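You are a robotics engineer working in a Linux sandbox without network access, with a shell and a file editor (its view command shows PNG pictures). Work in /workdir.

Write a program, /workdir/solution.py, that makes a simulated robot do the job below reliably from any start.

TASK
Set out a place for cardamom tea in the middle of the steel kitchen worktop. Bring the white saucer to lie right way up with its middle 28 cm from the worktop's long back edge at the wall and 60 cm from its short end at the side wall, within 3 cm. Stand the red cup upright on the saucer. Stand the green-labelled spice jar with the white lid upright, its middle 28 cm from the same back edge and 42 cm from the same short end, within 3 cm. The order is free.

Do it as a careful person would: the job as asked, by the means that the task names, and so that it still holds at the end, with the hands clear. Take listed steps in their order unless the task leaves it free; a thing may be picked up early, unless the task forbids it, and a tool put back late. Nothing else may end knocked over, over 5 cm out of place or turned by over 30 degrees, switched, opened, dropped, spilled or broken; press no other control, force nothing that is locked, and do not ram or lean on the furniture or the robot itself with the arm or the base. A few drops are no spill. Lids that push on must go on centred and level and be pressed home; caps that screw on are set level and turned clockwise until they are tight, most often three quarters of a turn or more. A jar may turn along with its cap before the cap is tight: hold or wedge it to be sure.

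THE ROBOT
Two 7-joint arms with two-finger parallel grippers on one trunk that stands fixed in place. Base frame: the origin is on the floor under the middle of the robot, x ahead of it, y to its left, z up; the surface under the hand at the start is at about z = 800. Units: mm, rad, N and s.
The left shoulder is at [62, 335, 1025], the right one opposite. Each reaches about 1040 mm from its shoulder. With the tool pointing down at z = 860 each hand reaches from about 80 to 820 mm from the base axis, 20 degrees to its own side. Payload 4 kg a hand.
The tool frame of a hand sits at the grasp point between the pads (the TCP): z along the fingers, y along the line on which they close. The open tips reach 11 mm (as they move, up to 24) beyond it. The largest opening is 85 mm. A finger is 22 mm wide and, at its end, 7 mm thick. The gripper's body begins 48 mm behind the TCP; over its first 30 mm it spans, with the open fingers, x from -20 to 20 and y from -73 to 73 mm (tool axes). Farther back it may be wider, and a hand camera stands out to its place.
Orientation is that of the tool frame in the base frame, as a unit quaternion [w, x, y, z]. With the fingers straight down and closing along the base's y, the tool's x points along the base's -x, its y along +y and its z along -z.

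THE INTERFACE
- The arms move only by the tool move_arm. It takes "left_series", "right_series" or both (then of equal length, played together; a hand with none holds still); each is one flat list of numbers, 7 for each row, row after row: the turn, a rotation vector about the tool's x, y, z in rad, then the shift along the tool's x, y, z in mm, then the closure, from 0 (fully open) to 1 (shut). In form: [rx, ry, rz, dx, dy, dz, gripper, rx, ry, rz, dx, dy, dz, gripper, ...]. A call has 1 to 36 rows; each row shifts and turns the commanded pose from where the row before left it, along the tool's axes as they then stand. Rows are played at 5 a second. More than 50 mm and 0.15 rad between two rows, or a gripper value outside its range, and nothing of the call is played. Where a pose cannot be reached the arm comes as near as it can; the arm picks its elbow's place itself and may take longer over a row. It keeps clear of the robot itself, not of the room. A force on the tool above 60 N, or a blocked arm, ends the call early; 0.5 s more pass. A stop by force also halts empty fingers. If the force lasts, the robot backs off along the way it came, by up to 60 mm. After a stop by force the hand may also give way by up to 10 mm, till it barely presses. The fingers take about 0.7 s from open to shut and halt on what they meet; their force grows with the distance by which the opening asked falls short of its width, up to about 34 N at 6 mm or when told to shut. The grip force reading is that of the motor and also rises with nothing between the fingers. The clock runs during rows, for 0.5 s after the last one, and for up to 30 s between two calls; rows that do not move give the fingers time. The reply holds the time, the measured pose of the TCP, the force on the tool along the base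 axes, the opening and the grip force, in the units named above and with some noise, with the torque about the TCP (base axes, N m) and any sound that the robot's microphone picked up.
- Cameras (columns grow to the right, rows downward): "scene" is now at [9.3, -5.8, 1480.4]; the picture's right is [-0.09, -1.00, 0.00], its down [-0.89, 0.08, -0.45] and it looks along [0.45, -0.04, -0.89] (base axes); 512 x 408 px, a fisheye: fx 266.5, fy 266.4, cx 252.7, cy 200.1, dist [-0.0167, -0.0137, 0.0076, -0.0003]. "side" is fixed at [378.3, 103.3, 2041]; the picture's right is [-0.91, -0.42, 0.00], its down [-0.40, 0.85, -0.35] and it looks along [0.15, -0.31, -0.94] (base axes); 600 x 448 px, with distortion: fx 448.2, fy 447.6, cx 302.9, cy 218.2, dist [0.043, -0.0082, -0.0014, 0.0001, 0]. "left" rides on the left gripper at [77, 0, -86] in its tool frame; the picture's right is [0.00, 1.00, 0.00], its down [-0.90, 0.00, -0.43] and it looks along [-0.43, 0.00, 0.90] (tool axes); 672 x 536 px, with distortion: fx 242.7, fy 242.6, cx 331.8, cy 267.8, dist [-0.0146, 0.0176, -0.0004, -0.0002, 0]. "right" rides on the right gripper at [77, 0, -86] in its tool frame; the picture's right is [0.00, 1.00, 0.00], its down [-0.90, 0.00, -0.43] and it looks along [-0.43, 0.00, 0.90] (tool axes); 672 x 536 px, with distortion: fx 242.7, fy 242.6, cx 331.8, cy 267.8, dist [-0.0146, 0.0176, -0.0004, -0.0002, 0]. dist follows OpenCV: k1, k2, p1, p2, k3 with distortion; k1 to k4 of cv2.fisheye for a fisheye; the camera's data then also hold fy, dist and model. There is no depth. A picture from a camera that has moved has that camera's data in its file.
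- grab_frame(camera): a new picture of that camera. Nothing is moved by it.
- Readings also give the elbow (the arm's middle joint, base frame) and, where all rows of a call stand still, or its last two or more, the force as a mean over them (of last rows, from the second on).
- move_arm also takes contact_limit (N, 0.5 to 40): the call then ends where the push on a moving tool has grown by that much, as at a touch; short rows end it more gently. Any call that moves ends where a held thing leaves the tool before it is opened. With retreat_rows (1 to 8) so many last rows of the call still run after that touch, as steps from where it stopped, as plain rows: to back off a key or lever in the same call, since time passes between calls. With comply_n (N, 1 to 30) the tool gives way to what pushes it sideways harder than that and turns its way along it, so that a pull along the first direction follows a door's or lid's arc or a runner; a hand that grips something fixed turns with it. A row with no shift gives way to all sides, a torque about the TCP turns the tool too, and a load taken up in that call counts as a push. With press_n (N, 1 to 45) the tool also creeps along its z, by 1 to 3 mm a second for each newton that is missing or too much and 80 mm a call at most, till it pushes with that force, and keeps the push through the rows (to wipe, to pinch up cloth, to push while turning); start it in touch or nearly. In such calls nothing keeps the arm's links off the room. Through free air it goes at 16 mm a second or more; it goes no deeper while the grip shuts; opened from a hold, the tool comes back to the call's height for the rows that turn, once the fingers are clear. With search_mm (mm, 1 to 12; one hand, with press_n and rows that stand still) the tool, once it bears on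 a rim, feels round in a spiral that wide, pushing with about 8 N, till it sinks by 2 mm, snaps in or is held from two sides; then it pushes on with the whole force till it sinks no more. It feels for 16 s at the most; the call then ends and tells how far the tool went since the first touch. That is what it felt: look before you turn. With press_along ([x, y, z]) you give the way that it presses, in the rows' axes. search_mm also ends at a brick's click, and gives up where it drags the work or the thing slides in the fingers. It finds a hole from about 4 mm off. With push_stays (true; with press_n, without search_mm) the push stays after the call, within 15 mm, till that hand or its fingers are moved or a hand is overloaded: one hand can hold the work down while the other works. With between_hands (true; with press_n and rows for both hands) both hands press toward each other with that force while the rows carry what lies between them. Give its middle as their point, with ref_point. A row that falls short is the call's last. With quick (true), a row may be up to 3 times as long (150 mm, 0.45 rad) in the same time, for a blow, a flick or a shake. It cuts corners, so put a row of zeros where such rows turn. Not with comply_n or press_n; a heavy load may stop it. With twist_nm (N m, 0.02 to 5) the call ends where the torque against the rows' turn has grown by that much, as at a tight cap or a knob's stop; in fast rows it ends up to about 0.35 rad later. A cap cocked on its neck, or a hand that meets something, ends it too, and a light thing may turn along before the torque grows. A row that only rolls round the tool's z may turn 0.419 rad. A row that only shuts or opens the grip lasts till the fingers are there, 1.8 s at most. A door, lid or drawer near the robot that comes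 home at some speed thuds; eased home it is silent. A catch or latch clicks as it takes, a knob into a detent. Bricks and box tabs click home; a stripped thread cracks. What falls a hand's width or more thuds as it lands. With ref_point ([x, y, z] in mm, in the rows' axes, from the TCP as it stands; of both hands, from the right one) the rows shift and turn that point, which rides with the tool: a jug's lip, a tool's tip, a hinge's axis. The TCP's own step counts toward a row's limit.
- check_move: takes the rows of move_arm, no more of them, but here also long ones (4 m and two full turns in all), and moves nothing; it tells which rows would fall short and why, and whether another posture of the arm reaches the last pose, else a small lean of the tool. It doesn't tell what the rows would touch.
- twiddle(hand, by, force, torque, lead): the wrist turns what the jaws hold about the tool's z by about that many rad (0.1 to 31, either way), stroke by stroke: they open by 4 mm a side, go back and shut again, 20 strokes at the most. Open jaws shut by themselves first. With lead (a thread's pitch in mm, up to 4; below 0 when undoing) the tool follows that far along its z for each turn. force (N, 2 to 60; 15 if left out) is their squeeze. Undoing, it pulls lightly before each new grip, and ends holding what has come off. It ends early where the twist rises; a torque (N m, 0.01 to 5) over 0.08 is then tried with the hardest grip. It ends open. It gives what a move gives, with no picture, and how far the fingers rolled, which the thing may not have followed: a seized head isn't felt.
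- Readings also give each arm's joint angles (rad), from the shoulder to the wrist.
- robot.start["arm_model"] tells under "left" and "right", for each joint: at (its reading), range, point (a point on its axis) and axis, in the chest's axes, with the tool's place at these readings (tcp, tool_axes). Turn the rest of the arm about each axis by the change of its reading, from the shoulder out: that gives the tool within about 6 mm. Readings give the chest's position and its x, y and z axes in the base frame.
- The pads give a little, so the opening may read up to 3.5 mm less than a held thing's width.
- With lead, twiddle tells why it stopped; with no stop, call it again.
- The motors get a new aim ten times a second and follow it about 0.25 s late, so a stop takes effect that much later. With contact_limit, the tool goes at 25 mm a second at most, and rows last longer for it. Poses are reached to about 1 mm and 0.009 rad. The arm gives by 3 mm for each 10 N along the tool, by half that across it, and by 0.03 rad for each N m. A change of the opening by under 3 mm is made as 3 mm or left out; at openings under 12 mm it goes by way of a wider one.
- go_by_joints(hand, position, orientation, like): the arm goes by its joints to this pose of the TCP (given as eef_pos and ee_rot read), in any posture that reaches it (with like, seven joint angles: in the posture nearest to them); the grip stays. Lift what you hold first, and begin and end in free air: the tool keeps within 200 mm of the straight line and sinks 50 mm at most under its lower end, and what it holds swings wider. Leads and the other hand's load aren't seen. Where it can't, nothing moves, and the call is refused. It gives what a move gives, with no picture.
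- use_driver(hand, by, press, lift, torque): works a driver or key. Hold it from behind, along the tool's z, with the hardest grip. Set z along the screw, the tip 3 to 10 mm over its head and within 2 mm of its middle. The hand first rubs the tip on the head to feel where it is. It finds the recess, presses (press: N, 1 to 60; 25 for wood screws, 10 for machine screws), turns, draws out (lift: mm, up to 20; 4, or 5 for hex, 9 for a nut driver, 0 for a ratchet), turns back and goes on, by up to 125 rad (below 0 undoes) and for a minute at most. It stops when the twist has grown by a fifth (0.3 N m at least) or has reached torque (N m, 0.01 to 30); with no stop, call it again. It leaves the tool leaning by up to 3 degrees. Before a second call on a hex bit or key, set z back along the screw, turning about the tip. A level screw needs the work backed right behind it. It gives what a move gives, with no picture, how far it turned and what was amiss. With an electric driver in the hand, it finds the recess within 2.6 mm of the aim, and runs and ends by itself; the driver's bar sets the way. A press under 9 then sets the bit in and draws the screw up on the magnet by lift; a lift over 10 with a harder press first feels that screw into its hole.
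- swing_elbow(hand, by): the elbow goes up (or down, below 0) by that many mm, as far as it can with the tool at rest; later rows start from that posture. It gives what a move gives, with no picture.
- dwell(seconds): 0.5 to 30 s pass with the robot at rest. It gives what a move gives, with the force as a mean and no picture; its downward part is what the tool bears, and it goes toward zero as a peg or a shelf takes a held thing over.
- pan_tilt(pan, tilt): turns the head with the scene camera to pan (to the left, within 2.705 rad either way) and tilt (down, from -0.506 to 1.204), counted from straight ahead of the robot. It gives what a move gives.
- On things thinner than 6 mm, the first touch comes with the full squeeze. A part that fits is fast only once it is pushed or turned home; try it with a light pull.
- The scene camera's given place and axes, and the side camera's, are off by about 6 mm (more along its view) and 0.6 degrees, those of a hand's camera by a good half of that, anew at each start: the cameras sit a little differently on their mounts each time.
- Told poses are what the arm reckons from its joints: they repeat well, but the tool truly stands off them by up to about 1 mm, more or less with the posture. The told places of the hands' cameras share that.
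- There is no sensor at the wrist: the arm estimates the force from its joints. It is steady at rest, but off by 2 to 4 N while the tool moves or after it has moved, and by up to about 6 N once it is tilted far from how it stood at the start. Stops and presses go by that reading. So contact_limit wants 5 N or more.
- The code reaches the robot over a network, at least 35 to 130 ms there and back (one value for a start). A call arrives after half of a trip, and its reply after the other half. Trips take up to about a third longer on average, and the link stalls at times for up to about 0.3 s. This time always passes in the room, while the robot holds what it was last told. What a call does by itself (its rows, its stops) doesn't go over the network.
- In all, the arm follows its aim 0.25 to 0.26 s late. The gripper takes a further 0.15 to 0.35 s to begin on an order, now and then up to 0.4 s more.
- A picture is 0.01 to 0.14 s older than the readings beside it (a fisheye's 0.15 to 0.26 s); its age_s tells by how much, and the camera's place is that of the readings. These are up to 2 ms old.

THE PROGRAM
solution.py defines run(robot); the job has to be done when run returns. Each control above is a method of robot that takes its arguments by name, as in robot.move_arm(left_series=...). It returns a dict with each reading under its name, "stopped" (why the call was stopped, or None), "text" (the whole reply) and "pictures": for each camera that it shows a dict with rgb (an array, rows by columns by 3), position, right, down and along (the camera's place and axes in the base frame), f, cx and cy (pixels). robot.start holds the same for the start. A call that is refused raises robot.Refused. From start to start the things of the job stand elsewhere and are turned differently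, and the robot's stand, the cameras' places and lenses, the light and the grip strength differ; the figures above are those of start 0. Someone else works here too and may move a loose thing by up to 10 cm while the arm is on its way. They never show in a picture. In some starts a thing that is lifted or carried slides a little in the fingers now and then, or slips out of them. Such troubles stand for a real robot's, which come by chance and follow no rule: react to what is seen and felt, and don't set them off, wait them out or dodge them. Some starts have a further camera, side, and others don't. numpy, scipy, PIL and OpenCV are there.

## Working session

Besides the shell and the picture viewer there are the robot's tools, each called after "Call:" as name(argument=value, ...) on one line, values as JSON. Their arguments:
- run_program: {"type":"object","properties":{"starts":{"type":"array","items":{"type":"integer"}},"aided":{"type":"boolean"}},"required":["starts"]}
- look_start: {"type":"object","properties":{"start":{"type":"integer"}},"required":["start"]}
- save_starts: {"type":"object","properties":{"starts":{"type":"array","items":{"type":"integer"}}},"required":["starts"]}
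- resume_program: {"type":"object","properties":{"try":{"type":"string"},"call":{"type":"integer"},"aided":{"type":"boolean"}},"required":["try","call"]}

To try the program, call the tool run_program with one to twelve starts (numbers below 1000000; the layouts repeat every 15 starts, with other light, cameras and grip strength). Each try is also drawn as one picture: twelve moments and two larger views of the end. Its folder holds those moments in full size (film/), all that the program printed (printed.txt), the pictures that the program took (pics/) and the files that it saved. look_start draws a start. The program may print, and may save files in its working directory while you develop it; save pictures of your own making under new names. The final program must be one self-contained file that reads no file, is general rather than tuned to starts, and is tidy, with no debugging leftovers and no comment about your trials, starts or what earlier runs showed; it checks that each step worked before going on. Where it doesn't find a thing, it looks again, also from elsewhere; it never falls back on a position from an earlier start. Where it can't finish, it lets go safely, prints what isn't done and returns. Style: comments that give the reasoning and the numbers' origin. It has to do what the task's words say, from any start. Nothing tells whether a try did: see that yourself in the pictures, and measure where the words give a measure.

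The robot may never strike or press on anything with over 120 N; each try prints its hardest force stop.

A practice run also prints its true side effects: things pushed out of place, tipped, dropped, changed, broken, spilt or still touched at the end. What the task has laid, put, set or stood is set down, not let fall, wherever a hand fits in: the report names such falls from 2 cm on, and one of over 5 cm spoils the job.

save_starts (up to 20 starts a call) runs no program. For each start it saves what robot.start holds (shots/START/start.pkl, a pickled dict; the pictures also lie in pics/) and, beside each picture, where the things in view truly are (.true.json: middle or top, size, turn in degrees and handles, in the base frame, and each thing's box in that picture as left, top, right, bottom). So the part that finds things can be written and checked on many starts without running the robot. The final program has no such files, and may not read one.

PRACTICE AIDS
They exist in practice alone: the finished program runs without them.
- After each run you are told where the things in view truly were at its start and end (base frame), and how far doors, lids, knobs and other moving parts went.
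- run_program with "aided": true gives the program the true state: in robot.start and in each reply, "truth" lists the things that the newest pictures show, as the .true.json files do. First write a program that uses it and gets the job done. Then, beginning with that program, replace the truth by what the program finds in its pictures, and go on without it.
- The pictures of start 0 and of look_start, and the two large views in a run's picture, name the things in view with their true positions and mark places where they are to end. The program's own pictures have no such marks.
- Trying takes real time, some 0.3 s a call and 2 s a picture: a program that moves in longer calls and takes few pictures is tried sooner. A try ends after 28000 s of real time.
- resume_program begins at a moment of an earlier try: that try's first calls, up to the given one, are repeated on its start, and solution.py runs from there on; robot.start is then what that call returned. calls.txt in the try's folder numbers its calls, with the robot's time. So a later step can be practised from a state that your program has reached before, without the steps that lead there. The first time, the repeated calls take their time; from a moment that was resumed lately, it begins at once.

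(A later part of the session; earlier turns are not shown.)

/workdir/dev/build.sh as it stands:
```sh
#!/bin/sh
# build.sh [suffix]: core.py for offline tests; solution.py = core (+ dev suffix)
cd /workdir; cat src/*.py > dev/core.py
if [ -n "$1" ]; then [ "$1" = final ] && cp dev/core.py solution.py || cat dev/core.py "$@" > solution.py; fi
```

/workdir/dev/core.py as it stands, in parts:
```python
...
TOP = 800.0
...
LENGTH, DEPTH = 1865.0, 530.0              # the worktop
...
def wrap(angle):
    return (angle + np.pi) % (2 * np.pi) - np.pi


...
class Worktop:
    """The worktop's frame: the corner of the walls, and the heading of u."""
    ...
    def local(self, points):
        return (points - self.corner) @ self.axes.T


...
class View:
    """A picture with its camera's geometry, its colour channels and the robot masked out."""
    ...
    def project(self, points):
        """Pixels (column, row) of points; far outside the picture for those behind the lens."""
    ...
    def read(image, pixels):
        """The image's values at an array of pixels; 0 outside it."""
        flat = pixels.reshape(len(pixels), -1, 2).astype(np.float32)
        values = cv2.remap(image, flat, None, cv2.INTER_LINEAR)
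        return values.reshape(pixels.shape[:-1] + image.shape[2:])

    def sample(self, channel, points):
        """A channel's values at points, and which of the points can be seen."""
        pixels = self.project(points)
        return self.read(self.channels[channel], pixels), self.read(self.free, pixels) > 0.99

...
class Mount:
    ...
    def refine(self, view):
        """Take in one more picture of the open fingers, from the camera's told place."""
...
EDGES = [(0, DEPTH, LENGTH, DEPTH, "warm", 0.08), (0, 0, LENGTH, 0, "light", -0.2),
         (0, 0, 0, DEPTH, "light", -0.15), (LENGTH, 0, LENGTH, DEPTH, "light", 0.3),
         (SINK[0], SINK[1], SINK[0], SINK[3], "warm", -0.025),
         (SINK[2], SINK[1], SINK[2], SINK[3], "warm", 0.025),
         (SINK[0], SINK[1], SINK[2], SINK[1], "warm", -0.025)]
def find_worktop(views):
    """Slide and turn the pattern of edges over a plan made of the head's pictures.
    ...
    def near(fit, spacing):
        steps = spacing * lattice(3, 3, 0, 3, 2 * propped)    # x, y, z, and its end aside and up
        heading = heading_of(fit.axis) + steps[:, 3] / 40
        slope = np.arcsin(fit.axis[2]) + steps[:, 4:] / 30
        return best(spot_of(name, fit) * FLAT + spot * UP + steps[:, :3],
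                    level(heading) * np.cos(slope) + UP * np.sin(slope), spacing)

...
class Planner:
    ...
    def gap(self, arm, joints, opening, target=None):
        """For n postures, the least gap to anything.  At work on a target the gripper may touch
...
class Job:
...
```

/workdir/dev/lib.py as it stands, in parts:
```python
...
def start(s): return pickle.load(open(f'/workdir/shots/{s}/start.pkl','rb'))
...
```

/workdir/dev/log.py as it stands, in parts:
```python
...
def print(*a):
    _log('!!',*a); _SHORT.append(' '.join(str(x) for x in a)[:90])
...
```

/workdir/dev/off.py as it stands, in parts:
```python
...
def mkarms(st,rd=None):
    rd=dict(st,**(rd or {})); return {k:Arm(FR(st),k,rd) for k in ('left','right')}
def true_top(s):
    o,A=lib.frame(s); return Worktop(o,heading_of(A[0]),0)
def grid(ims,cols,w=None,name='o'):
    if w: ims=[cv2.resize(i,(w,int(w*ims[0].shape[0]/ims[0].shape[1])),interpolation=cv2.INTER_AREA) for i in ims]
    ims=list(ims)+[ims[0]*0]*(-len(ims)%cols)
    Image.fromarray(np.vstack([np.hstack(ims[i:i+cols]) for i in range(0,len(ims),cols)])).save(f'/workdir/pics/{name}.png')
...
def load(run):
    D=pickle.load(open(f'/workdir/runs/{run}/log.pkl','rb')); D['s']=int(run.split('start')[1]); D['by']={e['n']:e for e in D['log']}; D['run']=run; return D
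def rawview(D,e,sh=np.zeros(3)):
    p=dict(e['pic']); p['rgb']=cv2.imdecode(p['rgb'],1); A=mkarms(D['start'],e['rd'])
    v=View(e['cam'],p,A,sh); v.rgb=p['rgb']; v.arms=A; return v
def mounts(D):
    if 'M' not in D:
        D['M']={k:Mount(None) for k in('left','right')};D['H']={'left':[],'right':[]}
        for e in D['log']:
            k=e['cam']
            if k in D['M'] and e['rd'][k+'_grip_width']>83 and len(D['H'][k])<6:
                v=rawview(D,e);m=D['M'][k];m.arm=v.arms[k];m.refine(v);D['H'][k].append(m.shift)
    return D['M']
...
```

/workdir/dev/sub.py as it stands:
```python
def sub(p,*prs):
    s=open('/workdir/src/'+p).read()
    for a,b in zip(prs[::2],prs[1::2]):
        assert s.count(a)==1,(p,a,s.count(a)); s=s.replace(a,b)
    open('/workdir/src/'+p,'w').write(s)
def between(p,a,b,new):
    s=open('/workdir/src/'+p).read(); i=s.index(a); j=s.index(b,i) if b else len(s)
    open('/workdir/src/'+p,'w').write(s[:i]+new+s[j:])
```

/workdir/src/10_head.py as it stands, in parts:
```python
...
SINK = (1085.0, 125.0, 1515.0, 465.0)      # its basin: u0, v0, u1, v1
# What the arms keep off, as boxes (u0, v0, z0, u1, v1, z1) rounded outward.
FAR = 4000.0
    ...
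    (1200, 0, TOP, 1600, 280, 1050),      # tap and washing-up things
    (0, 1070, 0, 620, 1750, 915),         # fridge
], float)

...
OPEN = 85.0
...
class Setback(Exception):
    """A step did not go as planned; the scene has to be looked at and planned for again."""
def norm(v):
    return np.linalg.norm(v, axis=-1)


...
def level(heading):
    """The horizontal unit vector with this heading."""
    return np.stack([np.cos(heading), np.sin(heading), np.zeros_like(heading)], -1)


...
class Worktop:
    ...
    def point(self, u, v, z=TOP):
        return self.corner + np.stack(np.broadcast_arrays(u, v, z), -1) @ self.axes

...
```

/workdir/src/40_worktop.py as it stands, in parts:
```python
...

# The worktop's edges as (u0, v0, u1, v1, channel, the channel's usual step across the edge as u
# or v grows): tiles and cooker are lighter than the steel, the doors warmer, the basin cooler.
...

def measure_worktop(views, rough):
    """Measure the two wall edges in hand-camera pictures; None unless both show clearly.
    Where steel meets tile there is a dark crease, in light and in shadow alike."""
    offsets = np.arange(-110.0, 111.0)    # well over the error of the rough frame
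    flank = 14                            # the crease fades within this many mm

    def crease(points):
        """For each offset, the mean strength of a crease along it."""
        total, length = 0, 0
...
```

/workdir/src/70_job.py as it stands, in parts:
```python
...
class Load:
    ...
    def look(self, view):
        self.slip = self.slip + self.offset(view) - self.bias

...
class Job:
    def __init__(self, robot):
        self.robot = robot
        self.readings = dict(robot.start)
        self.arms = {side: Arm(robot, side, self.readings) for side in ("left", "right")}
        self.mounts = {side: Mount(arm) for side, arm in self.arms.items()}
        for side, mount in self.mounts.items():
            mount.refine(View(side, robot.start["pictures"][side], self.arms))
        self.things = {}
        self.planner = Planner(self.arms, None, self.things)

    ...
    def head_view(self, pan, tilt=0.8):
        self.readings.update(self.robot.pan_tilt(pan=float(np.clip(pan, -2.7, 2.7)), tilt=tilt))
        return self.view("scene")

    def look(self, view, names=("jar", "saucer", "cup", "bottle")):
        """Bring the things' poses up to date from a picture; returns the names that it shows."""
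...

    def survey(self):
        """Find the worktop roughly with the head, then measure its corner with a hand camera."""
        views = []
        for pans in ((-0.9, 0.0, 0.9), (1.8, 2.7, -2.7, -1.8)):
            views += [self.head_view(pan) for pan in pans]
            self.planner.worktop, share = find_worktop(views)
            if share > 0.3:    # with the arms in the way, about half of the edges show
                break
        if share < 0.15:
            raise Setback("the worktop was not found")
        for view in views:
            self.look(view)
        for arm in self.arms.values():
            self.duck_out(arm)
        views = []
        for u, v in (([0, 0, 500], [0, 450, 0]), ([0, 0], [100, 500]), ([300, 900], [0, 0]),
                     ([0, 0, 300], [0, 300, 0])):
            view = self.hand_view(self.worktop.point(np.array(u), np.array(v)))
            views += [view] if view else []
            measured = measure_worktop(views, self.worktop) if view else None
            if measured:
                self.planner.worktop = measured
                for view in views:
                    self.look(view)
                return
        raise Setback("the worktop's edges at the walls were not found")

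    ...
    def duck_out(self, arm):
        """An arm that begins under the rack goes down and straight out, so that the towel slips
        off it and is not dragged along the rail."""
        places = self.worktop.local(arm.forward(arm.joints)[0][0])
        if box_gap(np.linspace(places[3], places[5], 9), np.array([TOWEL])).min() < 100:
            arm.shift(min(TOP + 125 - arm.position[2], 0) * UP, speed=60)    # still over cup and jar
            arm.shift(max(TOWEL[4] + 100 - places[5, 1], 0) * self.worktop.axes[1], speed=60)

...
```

View /workdir/pics/o.png

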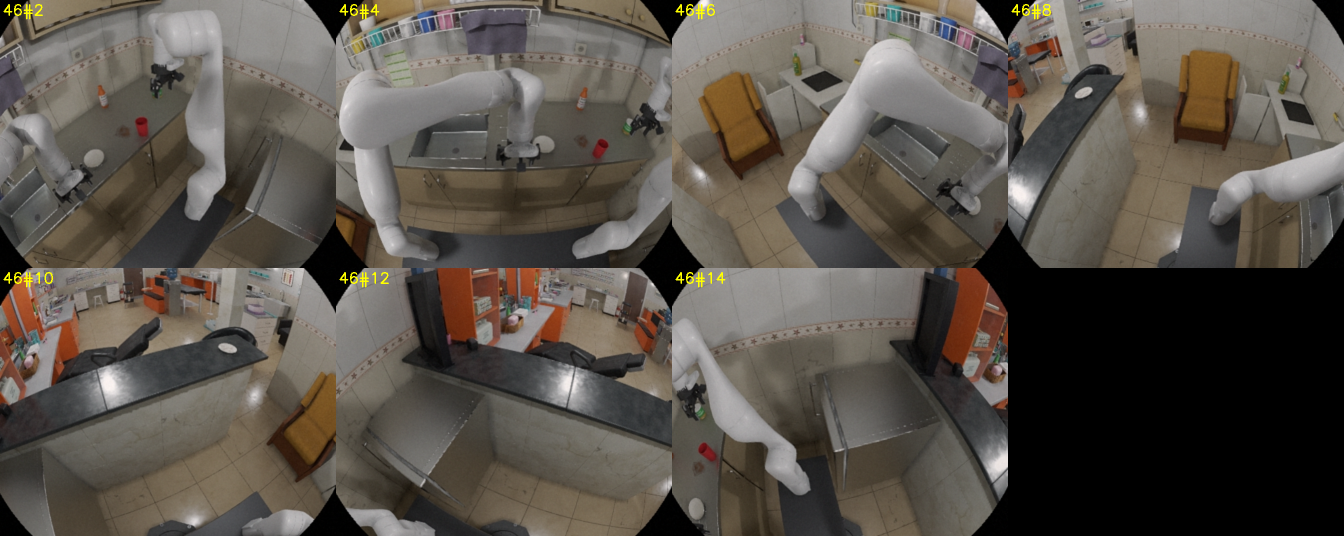

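```bash
cd /workdir/dev && ls ../shots | tr '\n' ' '; ls ../runs/009_start46 ../runs/009_start46/pics; cat > t24.py <<'E'
from off import *
import sys,os
def heads(run):
    D=load(run);V=[rawview(D,e) for e in D['log'] if e['cam']=='scene' and e['n']<=14 and e['by']=='head_view' and e['n']%2==0 and norm(np.array(e['rd']['right_eef_pos'])-D['start']['right_eef_pos'])<3 and norm(np.array(e['rd']['left_eef_pos'])-D['start']['left_eef_pos'])<3]
    return D,V
def steps(V,top,d=20):
    o=[]
    for u0,v0,u1,v1,ch,us in EDGES:
        p=np.linspace((u0,v0),(u1,v1),60);n=np.array((d,0) if u0==u1 else (0,d));S=[]
        for v in V:
            a,sa=v.sample(ch,top.point(*(p+n).T)[None]);b,sb=v.sample(ch,top.point(*(p-n).T)[None]);S.append(np.where(sa&sb,(a-b)/us,np.nan)[0])
        S=np.array(S);k=np.isfinite(S).any(0);o.append('%4.1f/%.1f'%(np.median(np.nanmean(S[:,k],0)) if k.any() else 0,k.mean()))
    return ' '.join(o)
if __name__=='__main__':
  seen=set()
  for run in sorted(os.listdir('../runs'))[::-1]:
    try: D,V=heads(run)
    except Exception as x: continue
    if D['s'] in seen or len(V)<3: continue
    seen.add(D['s']);top=true_top(D['s']);w,sh=find_worktop(V[:3]);print(run,D['s']%15,'%.2f'%sh,int(norm(w.corner-top.corner)),steps(V[:3],top))
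E
python t24.py
```

```text
0 1 10 11 12 13 14 15 16 17 18 19 2 3 4 5 6 7 8 9 ../runs/009_start46:
calls.txt
film
film.png
log.pkl
pics
printed.txt
solution.py
trace.txt

../runs/009_start46/pics:
000_left.json
000_left.png
000_right.json
000_right.png
000_scene.json
000_scene.png
000_side.json
000_side.png
002_scene.json
002_scene.png
004_scene.json
004_scene.png
006_scene.json
006_scene.png
008_scene.json
008_scene.png
010_scene.json
010_scene.png
012_scene.json
012_scene.png
014_scene.json
014_scene.png
022_right.json
022_right.png
009_start58 13 0.28 31  1.0/0.8  0.3/0.8 -3.2/0.1 -0.0/0.5  0.9/1.0  0.0/0.0  0.4/1.0
009_start56 11 0.19 29  1.1/0.8 -0.1/0.8 -0.2/0.3  0.0/0.0  0.5/0.2  1.3/1.0  0.3/0.9
009_start54 9 0.27 27  0.9/0.8  0.2/0.8 -0.2/1.0  0.4/0.3  1.4/1.0  1.7/0.3  0.6/0.9
009_start53 8 0.44 28  0.2/0.8  0.8/0.7  1.2/1.0  0.4/1.0  1.3/1.0  0.0/0.0  1.3/0.4
009_start48 3 0.40 22  0.4/0.8  0.6/0.7  1.6/0.1  0.5/1.0  1.5/1.0  0.0/0.0  0.7/0.7
009_start46 1 0.19 2413  0.7/0.8  0.5/0.5 -0.1/0.6  0.0/0.0  1.4/1.0  0.7/0.3  0.1/0.8
008_start44 14 0.43 9  0.8/0.7  0.9/0.7  1.1/0.9  0.5/1.0  1.4/1.0  1.5/0.7  1.5/0.5
008_start36 6 0.48 14  0.5/0.7  0.8/0.7  1.1/0.9  0.8/0.9  1.3/1.0  0.0/0.0  1.0/0.9
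007_start42 12 0.29 39  1.0/0.7  0.3/0.8  0.2/0.9  0.5/1.0  1.3/1.0  0.0/0.0  1.0/0.9
007_start37 7 0.36 9  0.9/0.7  0.8/0.8  0.0/0.0  0.0/0.0  1.4/1.0  1.3/0.8  0.8/1.0
007_start34 4 0.55 17  0.8/0.9  0.9/0.8  1.1/0.9  0.9/1.0  1.4/1.0  1.5/1.0  0.8/0.3
007_start30 0 0.31 22  0.5/0.7  1.1/0.6  1.2/0.1  1.0/0.0  1.2/1.0  0.0/0.0  1.3/0.6
005_start40 10 0.41 9  0.8/0.7  0.9/0.8  0.6/0.9  0.8/1.0  1.6/1.0  1.2/0.5  1.6/0.6
005_start32 2 0.39 10  0.8/0.8  0.6/0.8  0.5/1.0  0.0/0.0  1.5/1.0  1.7/1.0  1.4/1.0
005_start31 1 0.39 10  0.7/0.7  0.9/0.8  0.9/0.5  0.0/0.0  1.5/1.0  1.2/1.0  1.3/1.0
004_start5 5 0.20 40  1.0/0.8 -0.2/0.8 -0.2/1.0  0.0/0.0  1.6/0.7  1.3/1.0 -0.0/1.0
004_start12 12 0.29 31  0.9/0.7  0.6/0.8  0.6/0.9  0.1/1.0  1.1/1.0  0.6/0.2  1.1/0.9
004_start0 0 0.44 10  1.0/0.9  0.6/1.0 -0.7/0.1  0.9/0.3  1.5/1.0  1.1/1.0  0.7/1.0
```

```bash
cd /workdir/dev && cat > t25.py <<'E'
from t24 import *
ims=[]
for run in ('009_start56','009_start46','004_start5','009_start53'):
    D,V=heads(run);top=true_top(D['s']);u,v=np.meshgrid(np.arange(2300,-800,-5.),np.arange(-1500,1000,5.));P=top.point(u,v)
    im=np.zeros(u.shape+(3,));n=np.zeros(u.shape)
    for w in V[:3]:
        px=w.project(P);s=w.read(w.free,px)>.99;im+=w.read(w.rgb,px)*s[...,None];n+=s
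    im=im/np.maximum(n,1)[...,None];ims.append(np.clip(im*130/np.median(im[n>0]),0,255).astype(np.uint8))
grid(ims,2,560)
E
python t25.py
```

```text
(no output)
```

View /workdir/pics/o.png

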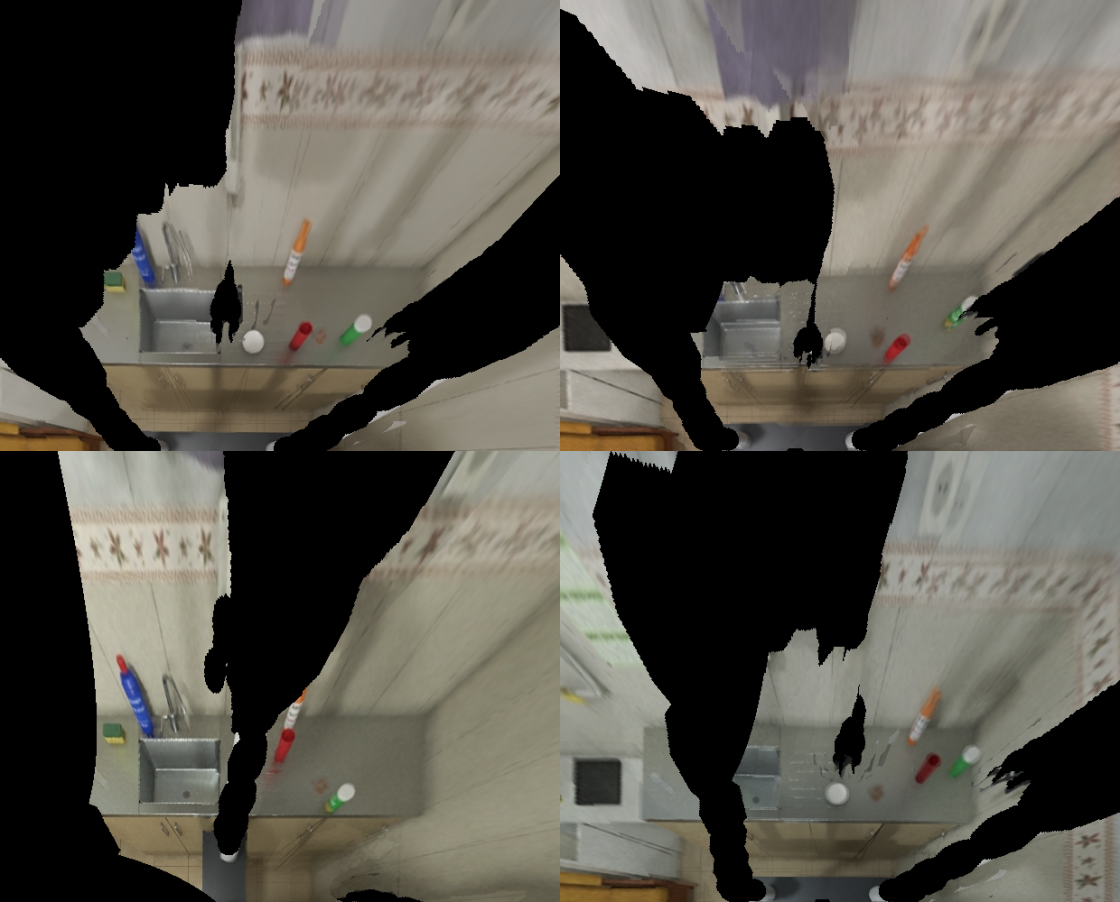

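```bash
cd /workdir/dev && cat > t26.py <<'E'
from t24 import *
import core
def plan_of(views,cell=10.,half=190):
    x, y = np.meshgrid(*[np.arange(-half, half + 1) * cell] * 2)
    points = np.stack([x, y, np.full_like(x, TOP)], -1)
    plan = np.zeros(x.shape + (3,), np.float32)
    for view in views:
        light, seen = view.sample("light", points)
        plan += np.dstack([light, view.sample("warm", points)[0], seen]) * seen[..., None]
    return plan / np.maximum(plan[..., 2:], 1),x,y
def scan(P,top,E,probe,blur,slack,pen=.5,cell=10.,half=190):
    plan,x,y=P;plan=cv2.blur(plan,(blur,blur));front=(x<0)&(y<-DEPTH);T=F=-1;fi=None
    moved=lambda image,du,dv:np.roll(image, (-round(dv / cell), -round(du / cell)), (0, 1))
    for heading in top.heading+np.radians(np.arange(1,360,3)):
        turn = cv2.getRotationMatrix2D((half, half), np.degrees(heading), 1)
        light, warm, seen = cv2.split(cv2.warpAffine(plan, turn, x.shape));score=most=0
        for u0, v0, u1, v1, channel, usual in E:
            image = light if channel == "light" else warm
            du, dv = (probe, 0) if u0 == u1 else (0, probe)
            step = np.clip((moved(image, du, dv) - moved(image, -du, -dv)) / usual, 0, 1) * (1+pen) - pen
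            step *= moved(seen, du, dv) * moved(seen, -du, -dv) > 0.99
            size = (int((u1 - u0) / cell) + 1, int((v1 - v0) / cell) + 1)
            weight = max(size) * (2 if u0 == u1 else 1)
            s=cv2.blur(step, size)
            if slack: s=cv2.dilate(s,np.ones((slack,slack)))
            score = score + weight * moved(s, (u0 + u1) / 2, (v0 + v1) / 2);most += weight
        c=Worktop((0,0),heading,0).local(top.point(700,270))-(700,270,0);near=(np.hypot(x-c[0],y-c[1])<110)&(abs(wrap(heading-top.heading))<.2)
        score/=most
        if near.any(): T=max(T,score[near].max())
        m=np.where(front&~near,score,-1)
        if m.max()>F: F=m.max();i=m.argmax();fi=(round(np.degrees(wrap(heading-top.heading))),int(x.ravel()[i]-c[0]),int(y.ravel()[i]-c[1]))
    return '%.2f/%.2f%s'%(T,F,str(fi).replace(' ',''))
E2=EDGES+[(0,0,LENGTH,0,'warm',-.02),(0,0,0,DEPTH,'warm',-.02)]
if __name__=='__main__':
  for run in sys.argv[1:]:
    D,V=heads(run);top=true_top(D['s']);P=plan_of(V)
    print(run,len(V),*[scan(P,top,*a) for a in ((EDGES,20,3,0),(EDGES,40,3,0),(E2,40,3,0),(E2,20,3,5),(E2,30,3,3))])
E
(python t26.py 009_start46 009_start56 009_start54 009_start58 > /tmp/a.txt & python t26.py 004_start5 007_start42 007_start30 007_start37 > /tmp/b.txt; wait); cat /tmp/a.txt /tmp/b.txt
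```

```text
009_start46 7 0.16/0.21(-128,-1949,-1843) 0.34/0.27(-128,-1789,-1823) 0.20/0.31(169,-685,-2113) 0.16/0.20(145,272,-2400) 0.20/0.27(169,-685,-2113)
009_start56 7 0.18/0.16(-125,-1828,-1739) 0.37/0.30(1,-346,-27) 0.20/0.21(139,509,-2451) 0.20/0.17(-125,-2038,-1719) 0.22/0.20(-125,-2028,-1719)
009_start54 7 0.23/0.22(-134,-1799,-2029) 0.53/0.30(-179,-112,-1817) 0.31/0.22(-179,-1192,-1817) 0.32/0.19(-149,185,-2168) 0.33/0.21(-134,-309,-2029)
009_start58 7 0.29/0.17(-134,-1739,-2029) 0.47/0.31(-179,-1172,-1827) 0.30/0.32(-179,-1162,-1827) 0.25/0.20(-134,-1719,-2029) 0.31/0.28(-179,-1162,-1807)
004_start5 7 0.26/0.17(-176,236,-1820) 0.51/0.35(1,-116,-27) 0.29/0.25(127,1052,-2388) 0.24/0.20(130,930,-2407) 0.30/0.24(130,920,-2407)
007_start42 7 0.36/0.16(-134,-98,-1885) 0.51/0.30(-134,-1558,-1865) 0.30/0.23(-134,-108,-1865) 0.32/0.23(-134,-118,-1865) 0.32/0.24(-134,-118,-1865)
007_start30 3 0.30/0.19(94,-272,-1250) 0.37/0.24(1,-247,7) 0.24/0.16(100,-397,-1224) 0.21/0.14(100,-397,-1274) 0.24/0.15(100,-407,-1244)
007_start37 3 0.32/0.17(1,-317,-2) 0.47/0.31(-2,-345,-5) 0.30/0.20(1,-357,-12) 0.27/0.17(1,-297,-12) 0.30/0.20(1,-347,-12)
```

```bash
cd /workdir/dev && cat ../runs/009_start46/pics/000_left.json | head -c 600; echo; cat > t27.py <<'E'
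from t24 import *
def startviews(D,cams=('left','right')):
    V=[]
    for c in cams:
        f=f"../runs/{D['run']}/pics/000_{c}"
        if not os.path.exists(f+'.png'): continue
        p=json.load(open(f+'.json'));p['rgb']=np.array(Image.open(f+'.png'))[...,:3];v=View(c,p,mkarms(D['start']));v.rgb=p['rgb'];V.append(v)
    return V
if __name__=='__main__':
  ims=[]
  for run in ('009_start56','009_start46','004_start5','007_start37','007_start30','007_start42'):
    D=load(run);top=true_top(D['s']);u,v=np.meshgrid(np.arange(2200,-400,-5.),np.arange(-300,800,5.));P=top.point(u,v)
    for w in startviews(D):
        px=w.project(P);s=w.read(w.free,px)>.99;ims.append(w.read(w.rgb,px)*s[...,None].astype(np.uint8))
  grid(ims,4,330)
E
python t27.py
```

```text
{"position": [298.0, -45.7, 1077.2], "right": [0.0003, 1.0, 0.0022], "down": [0.9026, -0.0013, 0.4305], "along": [0.4305, 0.002, -0.9026], "f": 242.7, "cx": 331.8, "cy": 267.8, "fy": 242.6, "dist": [-0.0146, 0.0176, -0.0004, -0.0002, 0], "model": "radial", "age_s": 0.077}
```

View /workdir/pics/o.png

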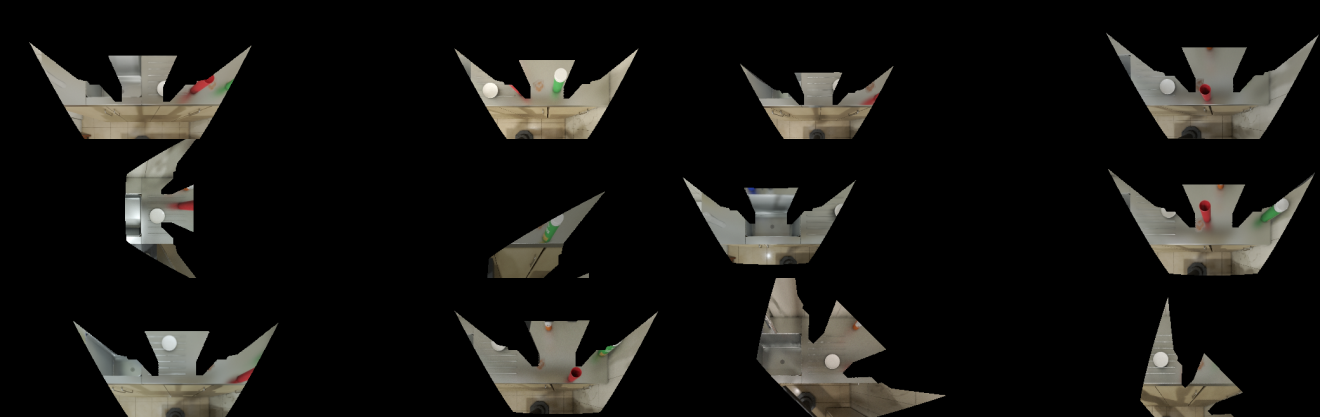

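```bash
cd /workdir/dev && cat > t28.py <<'E'
from t27 import *
for run in ('009_start56','009_start46','004_start5','007_start37','007_start30','007_start42','009_start58','005_start32'):
    D,V=heads(run);top=true_top(D['s']);z=np.arange(1000,1240,15.);o=[]
    for P in (top.point(np.arange(0,1865,10.)[:,None],0,z),top.point(0,np.arange(0,1700,10.)[:,None],z)):
        S=[v.sample('warm',P) for v in V[:3]];X=np.concatenate([a[s.all(1)] for a,s in S]);k=np.any([s.all(1) for a,s in S],0).mean()
        m=X.mean(0) if len(X) else z*0;print(run,'%.1f'%k,((m-m[:2].mean())*1000).round().astype(int))
print(z)
E
python t28.py
```

```text
009_start56 0.5 [  0   0   1   2   2   2   3  13   5   8   9  11  -2 -26 -27 -26]
009_start56 0.5 [  1  -1  -1  -2  -2  -3  -2  10   1   5   5   5 -12 -33 -33 -33]
009_start46 0.4 [  0   0   1   1   1   3   6   5   3   1   3 -10 -22 -31 -31 -31]
009_start46 0.5 [  0   0   0   0  -1  -1  -3  11  -6  -2  -6   4 -26 -42 -43 -43]
004_start5 0.5 [  0   0   0   0   0  -1  -1   2  15  -5   5  -4   9 -28 -34 -35]
004_start5 0.6 [  0   0   0   0  -1   0   0   1  10  -4   3  -2   4 -28 -39 -39]
007_start37 0.8 [  0   0   1   2   3   2   7   9   0   7   1   0 -33 -34 -33 -32]
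007_start37 0.4 [  0   0   0   1   2   2   5  16   1  11  -1  11 -34 -35 -36 -37]
007_start30 0.3 [  0   0   1   1   1   3  18  -3   8   0  13 -29 -30 -29 -29 -29]
007_start30 0.4 [  0   0   0   0   1   4  19  -1  11  -1  19 -34 -35 -36 -37 -38]
007_start42 0.6 [  0   0   0   0   0   1   2  15  -2   5  -1   9 -28 -37 -37 -37]
007_start42 0.2 [ -1   1   2   3   4   3   4  18   3  11   6  14 -23 -35 -36 -36]
009_start58 0.5 [  0   0   1   2   2   2   7  17   2  10   4   3 -32 -33 -32 -32]
009_start58 0.4 [  0   0   0   0   1   1  17   2  10   8  19 -22 -34 -35 -35 -36]
005_start32 0.5 [  0   0  -1  -1   0  -1   4   7  -3   4  -3  -2 -33 -38 -37 -37]
005_start32 0.5 [  0   0   0   0   1   0   1  13  -2   4  -1   7 -22 -36 -37 -37]
[1000. 1015. 1030. 1045. 1060. 1075. 1090. 1105. 1120. 1135. 1150. 1165. 1180. 1195. 1210. 1225.]
```

```bash
cd /workdir/dev && cat > t29.py <<'E'
from t27 import *
DADO=1168.
L=[(*e[:4],TOP,*e[4:]) for e in EDGES]
L2=L+[(0,0,LENGTH,0,DADO,'warm',.03),(0,0,0,1700,DADO,'warm',.03)]
cell,half=10.,190
x, y = np.meshgrid(*[np.arange(-half, half + 1) * cell] * 2)
def plan_of(views,z,ch):
    plan=0
    for view in views:
        im, seen = view.sample(ch, np.stack([x, y, np.full_like(x, z)], -1))
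        seen=ndimage.binary_erosion(seen)
        plan = plan+np.dstack([*np.gradient(im)[::-1], seen]) * seen[..., None]
    return plan / np.maximum(plan[..., 2:], 1)
def scan(V,top,E,s0,s1,pen=.5):
    P={}
    for k in {e[4:6] for e in E}:
        s=s0 if k[0]==TOP else s1;P[k]=cv2.GaussianBlur(plan_of(V,*k),(0,0),s)*np.float32([2.5*s,2.5*s,1])
    front=(x<0)&(y<-DEPTH);T=F=U=-1;fi=None
    moved=lambda image,du,dv:np.roll(image, (-round(dv / cell), -round(du / cell)), (0, 1))
    for heading in top.heading+np.radians(np.arange(1,360,3)):
        turn = cv2.getRotationMatrix2D((half, half), np.degrees(heading), 1)
        R={k:cv2.warpAffine(p, turn, x.shape) for k,p in P.items()};score=most=0
        for u0, v0, u1, v1, z,channel, usual in E:
            p=R[z,channel];step=p@np.float32(level(heading+(u0!=u1)*np.pi/2))
            step = np.clip(step/ usual, 0, 1) * (1+pen) - pen*p[...,2]
            size = (int((u1 - u0) / cell) + 1, int((v1 - v0) / cell) + 1)
            weight = min(max(size),100) * (2 if u0 == u1 else 1.5)
            score = score + weight * moved(cv2.blur(step, size), (u0 + u1) / 2, (v0 + v1) / 2);most += weight
        c=Worktop((0,0),heading,0).local(top.point(700,270))-(700,270,0);near=(np.hypot(x-c[0],y-c[1])<110)&(abs(wrap(heading-top.heading))<.2)
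        score/=most
        if near.any() and score[near].max()>T: T=score[near].max();i=np.where(near,score,-1).argmax();ti=(round(np.degrees(wrap(heading-top.heading))),int(x.ravel()[i]-c[0]),int(y.ravel()[i]-c[1]))
        m=np.where(front&~near,score,-1)
        if m.max()>F: F=m.max();i=m.argmax();fi=(round(np.degrees(wrap(heading-top.heading))),int(x.ravel()[i]-c[0]),int(y.ravel()[i]-c[1]))
    return ('%.2f%s/%.2f%s'%(T,ti,F,fi)).replace(' ','')
if __name__=='__main__':
  for run in sys.argv[1:]:
    D,V=heads(run);top=true_top(D['s']);H=startviews(D)
    print(run[9:],len(V),scan(V+H,top,L,2.5,5),scan(V,top,L2,2.5,5),scan(V+H,top,L2,2.5,5))
E
(python t29.py 009_start46 009_start56 009_start54 009_start58 > /tmp/a.txt & python t29.py 004_start5 007_start42 007_start30 007_start37 > /tmp/b.txt; wait); cat /tmp/a.txt /tmp/b.txt
```

```text
46 7 0.29(1,-7,4)/0.26(166,-554,-2150) 0.38(1,-17,4)/0.17(100,1066,-1062) 0.42(1,-7,4)/0.17(100,1066,-1062)
56 7 0.33(1,-6,-27)/0.23(-131,-1641,-1739) 0.39(1,-16,-27)/0.25(-2,-107,-26) 0.42(1,-16,-27)/0.20(-2,-107,-26)
54 7 0.48(-2,-15,-5)/0.26(-14,-11,104) 0.60(-2,-15,-5)/0.25(-2,-115,-15) 0.58(-2,-15,-5)/0.21(-2,-115,-5)
58 7 0.39(1,12,-12)/0.23(-179,-142,-1817) 0.46(1,22,-12)/0.17(109,871,-1259) 0.48(1,12,-12)/0.19(109,871,-1259)
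5 7 0.40(1,23,-27)/0.23(1,-116,-27) 0.32(1,-96,-37)/0.32(1,-106,-37) 0.32(1,-96,-27)/0.31(1,-106,-37)
42 7 0.47(1,22,-15)/0.23(-179,327,-1814) 0.47(1,12,-15)/0.22(103,1023,-1165) 0.48(1,12,-15)/0.22(103,1023,-1165)
30 3 0.40(1,2,7)/0.23(100,-407,-1234) 0.36(1,2,17)/0.23(94,1237,-1150) 0.39(1,2,7)/0.23(94,1237,-1150)
37 3 0.50(1,-7,-12)/0.23(-11,-12,115) 0.49(1,2,-12)/0.26(94,1217,-1170) 0.53(1,-7,-12)/0.26(94,1217,-1170)
```

```bash
cd /workdir/dev && cat > t30.py <<'E'
from t29 import *
def mk(us): return L+[(0,0,LENGTH,0,DADO,'warm',us),(0,0,0,1700,DADO,'warm',us)]
for run in sys.argv[1:]:
    D,V=heads(run);top=true_top(D['s']);H=startviews(D)
    print(run[9:],len(V),scan(V+H,top,mk(.018),2.5,8),scan(V+H,top,mk(.015),2.5,6))
E
(python t30.py 009_start46 009_start56 009_start54 009_start58 009_start48 005_start32 008_start44 > /tmp/a.txt & python t30.py 004_start5 007_start42 007_start30 007_start37 004_start12 005_start31 005_start40 > /tmp/b.txt; wait); cat /tmp/a.txt /tmp/b.txt
```

```text
46 7 0.47(1,-7,4)/0.30(103,993,-1146) 0.46(1,-7,4)/0.27(100,1056,-1052)
56 7 0.46(1,-6,-27)/0.33(1,-106,-37) 0.46(1,-6,-27)/0.33(1,-106,-37)
54 7 0.61(-2,-15,-5)/0.37(1,-107,-32) 0.61(-2,-15,-5)/0.34(-2,-115,-5)
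58 7 0.51(1,12,-12)/0.33(94,1147,-1210) 0.51(1,12,-12)/0.30(91,1217,-1152)
48 3 0.49(1,-7,14)/0.29(94,1217,-1190) 0.49(1,-7,14)/0.28(94,1217,-1190)
32 3 0.61(1,-16,-6)/0.39(1,-116,-6) 0.61(1,-16,-6)/0.35(1,-116,-6)
44 3 0.52(1,12,-15)/0.21(-143,-59,-2002) 0.52(1,12,-15)/0.22(-140,-167,-1964)
5 7 0.46(1,23,-27)/0.37(1,-106,-37) 0.41(1,13,-27)/0.36(1,-106,-37)
42 7 0.52(1,22,-15)/0.31(103,983,-1335) 0.52(1,22,-15)/0.28(103,1003,-1175)
30 3 0.42(1,2,7)/0.30(97,1146,-1197) 0.42(1,2,7)/0.29(97,1166,-1197)
37 3 0.57(1,-7,-12)/0.30(-2,-115,4) 0.56(1,-7,-12)/0.30(-2,-115,4)
12 7 0.56(1,2,-15)/0.29(103,973,-1325) 0.56(1,2,-15)/0.26(103,1003,-1185)
31 3 0.45(1,-7,-5)/0.28(97,1117,-1256) 0.44(1,-7,-5)/0.27(97,1147,-1246)
40 3 0.54(1,2,-5)/0.22(-179,-62,-1824) 0.53(1,2,-5)/0.22(-146,-18,-2039)
```

```bash
cd /workdir/dev && python - <<'E'
from sub import *
between('40_worktop.py',"# The worktop's edges as",'def measure_worktop','''# Level lines to know the kitchen by, as (u0, v0, u1, v1, z, channel, a clear step in the channel
# as u or v grows).  Tiles and cooker are lighter than the steel, the doors warmer and the basin
# cooler; on both walls, beige tiles give way to bluish ones at the height of the dado.
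LINES = [(0, DEPTH, LENGTH, DEPTH, TOP, "warm", 0.08),
         (0, 0, LENGTH, 0, TOP, "light", -0.2),
         (0, 0, 0, DEPTH, TOP, "light", -0.15),
         (LENGTH, 0, LENGTH, DEPTH, TOP, "light", 0.3),
         (SINK[0], SINK[1], SINK[0], SINK[3], TOP, "warm", -0.025),
         (SINK[2], SINK[1], SINK[2], SINK[3], TOP, "warm", 0.025),
         (SINK[0], SINK[1], SINK[2], SINK[1], TOP, "warm", -0.025),
         (0, 0, LENGTH, 0, DADO, "warm", 0.018),
         (0, 0, 0, ROOM_DEPTH, DADO, "warm", 0.018)]


def step_plan(views, channel, points, blur):
    """For a level grid of points: the channel's steps along x and y, and whether any view shows
    the point.  Unlike the channel itself, its steps can be averaged over different cameras."""
    plan = 0
    for view in views:
        values, seen = view.sample(channel, points)
        seen = ndimage.binary_erosion(seen)
        plan = plan + np.dstack([*np.gradient(values)[::-1], seen]) * seen[..., None]
    plan = cv2.GaussianBlur(plan / np.maximum(plan[..., 2:], 1), (0, 0), blur)
    plan[..., :2] *= np.sqrt(2 * np.pi) * blur    # gives a blurred step its full height again
    return plan


def worktop_candidates(views):
    """Slide and turn the pattern of lines over plans made of the pictures.  Yields the frames
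    that match, the best first."""
    cell, half = 10.0, 190    # the plans reach 1.9 m each way, twice as far as an arm
    x, y = np.meshgrid(*[np.arange(-half, half + 1) * cell] * 2)
    # The head camera's errors shift a line by 25 mm on the worktop, by 80 mm at the dado's low angle.
    blurs = {TOP: 25 / cell, DADO: 80 / cell}
    plans = {(z, channel): step_plan(views, channel, np.dstack([x, y, 0 * x + z]), blurs[z])
             for z, channel in {line[4:6] for line in LINES}}
    in_front = ((x < 0) & (y < -DEPTH)).astype(np.uint8)    # corners that leave the robot room

    def match(heading):
        turn = cv2.getRotationMatrix2D((half, half), np.degrees(heading), 1)
        turned_plans = {key: cv2.warpAffine(plan, turn, x.shape) for key, plan in plans.items()}
        score, most = 0, 0
        for u0, v0, u1, v1, z, channel, clear in LINES:
            plan = turned_plans[z, channel]
            step = plan @ np.float32(level(heading + (u0 != u1) * np.pi / 2))
            # A line that is in sight but does not show counts against the match.
            shows = 1.5 * np.clip(step / clear, 0, 1) - 0.5 * plan[..., 2]
            size = (int((u1 - u0) / cell) + 1, int((v1 - v0) / cell) + 1)
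            middle = (-round((v0 + v1) / 2 / cell), -round((u0 + u1) / 2 / cell))
            weight = min(max(size), 100) * (2.0 if u0 == u1 else 1.5)    # fewer lines tell u
            score = score + weight * np.roll(cv2.blur(shows, size), middle, (0, 1))
            most += weight
        _, best, _, (column, row) = cv2.minMaxLoc(score, in_front)
        corner = Worktop((0, 0), heading, 0).point((column - half) * cell, (row - half) * cell)
        return best / most, heading, tuple(corner)

    headings = np.radians(np.arange(0, 360, 3))
    shares = np.array([match(heading)[0] for heading in headings])
    peaks = shares == ndimage.maximum_filter(shares, 15, mode="wrap")
    for i in np.argsort(-shares):
        if peaks[i] and shares[i] > 0.3:    # with the arms in the way, about half of the lines show
            _, heading, corner = max(map(match, headings[i] + np.radians(np.arange(-2, 2.1, 0.5))))
            yield Worktop(corner, heading, 40.0)


''')
sub('10_head.py','''# What the arms keep off''','''DADO = 1168.0                              # the top of the tiles' border
ROOM_DEPTH = 1700.0                        # up to the partition opposite the worktop
# What the arms keep off''','''    (0, 1070, 0, 620, 1750, 915),         # fridge
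''','''    (0, 1070, 0, 620, FAR, 915),          # fridge
    (0, ROOM_DEPTH, 0, FAR, FAR, FAR),    # partition
''')
between('70_job.py','    def survey(self):','''        for arm in self.arms.values():
            self.duck_out(arm)''','''    def find_worktop(self):
        """Find the worktop roughly, with the arms at rest.  They will trust this frame to keep
        them off the walls, so it is only accepted if at least two of the things stand on it."""
        views = [self.view(side) for side in self.arms]
        for pans in ((-0.9, 0.0, 0.9), (1.8, 2.7, -2.7, -1.8)):    # each picture spans 1.9 rad
            views += [self.head_view(pan) for pan in pans]
            for candidate in worktop_candidates(views):
                self.planner.worktop = candidate
                for view in reversed(views):
                    self.look(view)
                if len(self.things) >= 2:
                    return
                self.things.clear()
        raise Setback("the worktop was not found")

    def survey(self):
        """Find the worktop, then measure its corner from close by with a hand camera."""
        self.find_worktop()
''')
sub('70_job.py','''        for side, mount in self.mounts.items():
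            mount.refine(View(side, robot.start["pictures"][side], self.arms))
''','')
E
./build.sh; cat > t31.py <<'E'
from t27 import *
ims=[]
for run,ns in (('009_start46',(3,4,5,6)),('004_start5',(0,6,5,3))):
  D,V=heads(run);top=true_top(D['s'])
  for i in ns:
    v=V[i];im=v.rgb.copy()
    for a,b,c in [((0,1700,0),(3000,1700,0),(0,255,0)),((0,1700,1050),(3000,1700,1050),(255,0,255)),((0,1070,915),(620,1070,915),(0,255,255)),((620,1070,915),(620,1700,915),(0,255,255)),((2500,0,0),(2500,1700,0),(255,255,0))]:
        for p in v.project(top.point(*np.linspace(a,b,60).T)): cv2.circle(im,tuple(p.astype(int).tolist()),2,c,-1)
    ims.append(im)
grid(ims,4,320)
E
python t31.py
```

```text
(no output)
```

View /workdir/pics/o.png

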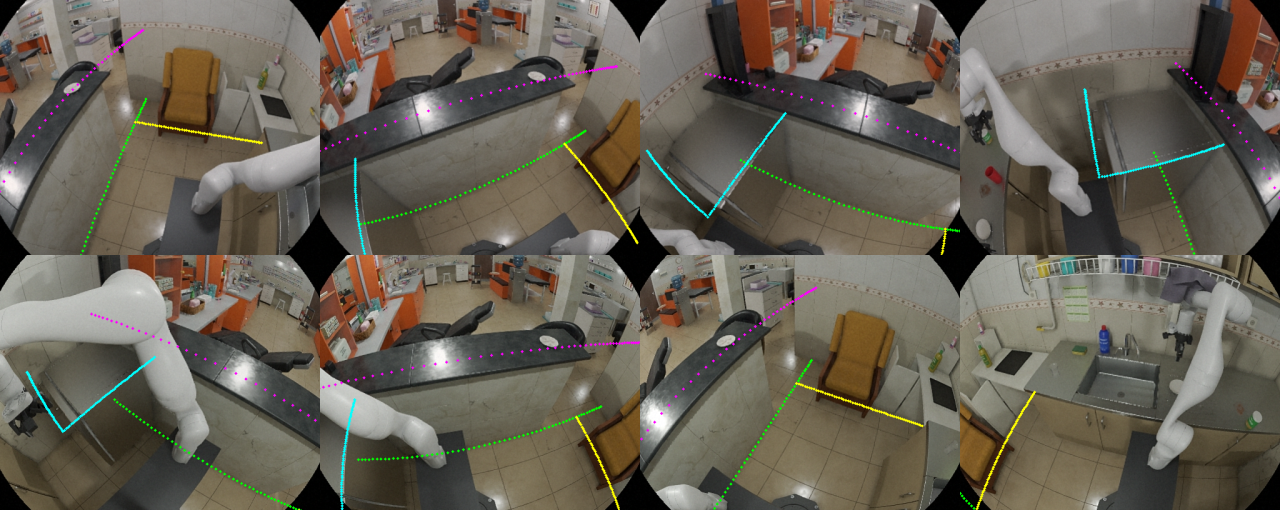

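```bash
cd /workdir/dev && cat > t32.py <<'E'
from t27 import *
for run in sys.argv[1:]:
    run=run.split('/')[-1];D,V=heads(run);top=true_top(D['s']);V=startviews(D)+V;t=time.time();o=[]
    J=Job(FR(D['start']))
    for c in worktop_candidates(V):
        J.planner.worktop=c;J.things.clear()
        for v in V[::-1]: J.look(v)
        T=D['log'][0]['truth']
        o.append((int(norm(c.point(300,270)-top.point(300,270))),{n:(int(norm(p.foot[:2]-T[n]['centre'][:2])) if n in T else '?') for n,p in J.things.items()}))
    J.planner.worktop=top
    print(run[9:],len(V),o,[int(J.planner.gap(a,a.joints,OPEN)[0]) for a in J.arms.values()],round(time.time()-t))
E
(python t32.py ../runs/009* 005_start32 > /tmp/a.txt & python t32.py 004_start5 ../runs/007* > /tmp/b.txt; wait); cat /tmp/a.txt /tmp/b.txt; ./build.sh dev/log.py
```

```text
46 9 [(14, {'saucer': 1, 'cup': 2, 'jar': 38, 'bottle': '?'}), (1578, {})] [85, 181] 10
48 5 [(22, {'saucer': 1, 'jar': 8, 'cup': 3, 'bottle': '?'})] [16, 160] 6
53 5 [(14, {'saucer': 5, 'jar': 3, 'cup': 5, 'bottle': '?'})] [133, 174] 6
54 9 [(17, {'cup': 5, 'saucer': 4, 'bottle': '?', 'jar': 4}), (1601, {})] [57, 179] 8
56 9 [(30, {'jar': 2, 'saucer': 7, 'cup': 15, 'bottle': '?'})] [78, 152] 9
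58 9 [(22, {'cup': 1, 'saucer': 2, 'bottle': '?', 'jar': 2}), (1757, {})] [18, 126] 6
32 5 [(10, {'jar': 11, 'cup': 17, 'bottle': 8, 'saucer': 7})] [-25, 74] 5
5 9 [(28, {'saucer': 0, 'jar': 36, 'cup': 3})] [-68, 82] 8
30 5 [(10, {'saucer': 12, 'cup': 3, 'bottle': '?'}), (1742, {'bottle': '?'})] [79, 125] 6
34 5 [(5, {'saucer': 2, 'jar': 7, 'cup': 8, 'bottle': '?'})] [56, 165] 6
36 5 [(14, {'saucer': 8, 'cup': 9, 'bottle': '?'})] [109, 161] 5
37 5 [(7, {'saucer': 2, 'cup': 3, 'bottle': '?', 'jar': 16})] [67, 145] 5
42 9 [(22, {'saucer': 3, 'jar': 14, 'cup': 8, 'bottle': '?'}), (1757, {})] [16, 162] 8
44 5 [(9, {'saucer': 2, 'cup': 0, 'bottle': '?'})] [-43, 162] 5
```

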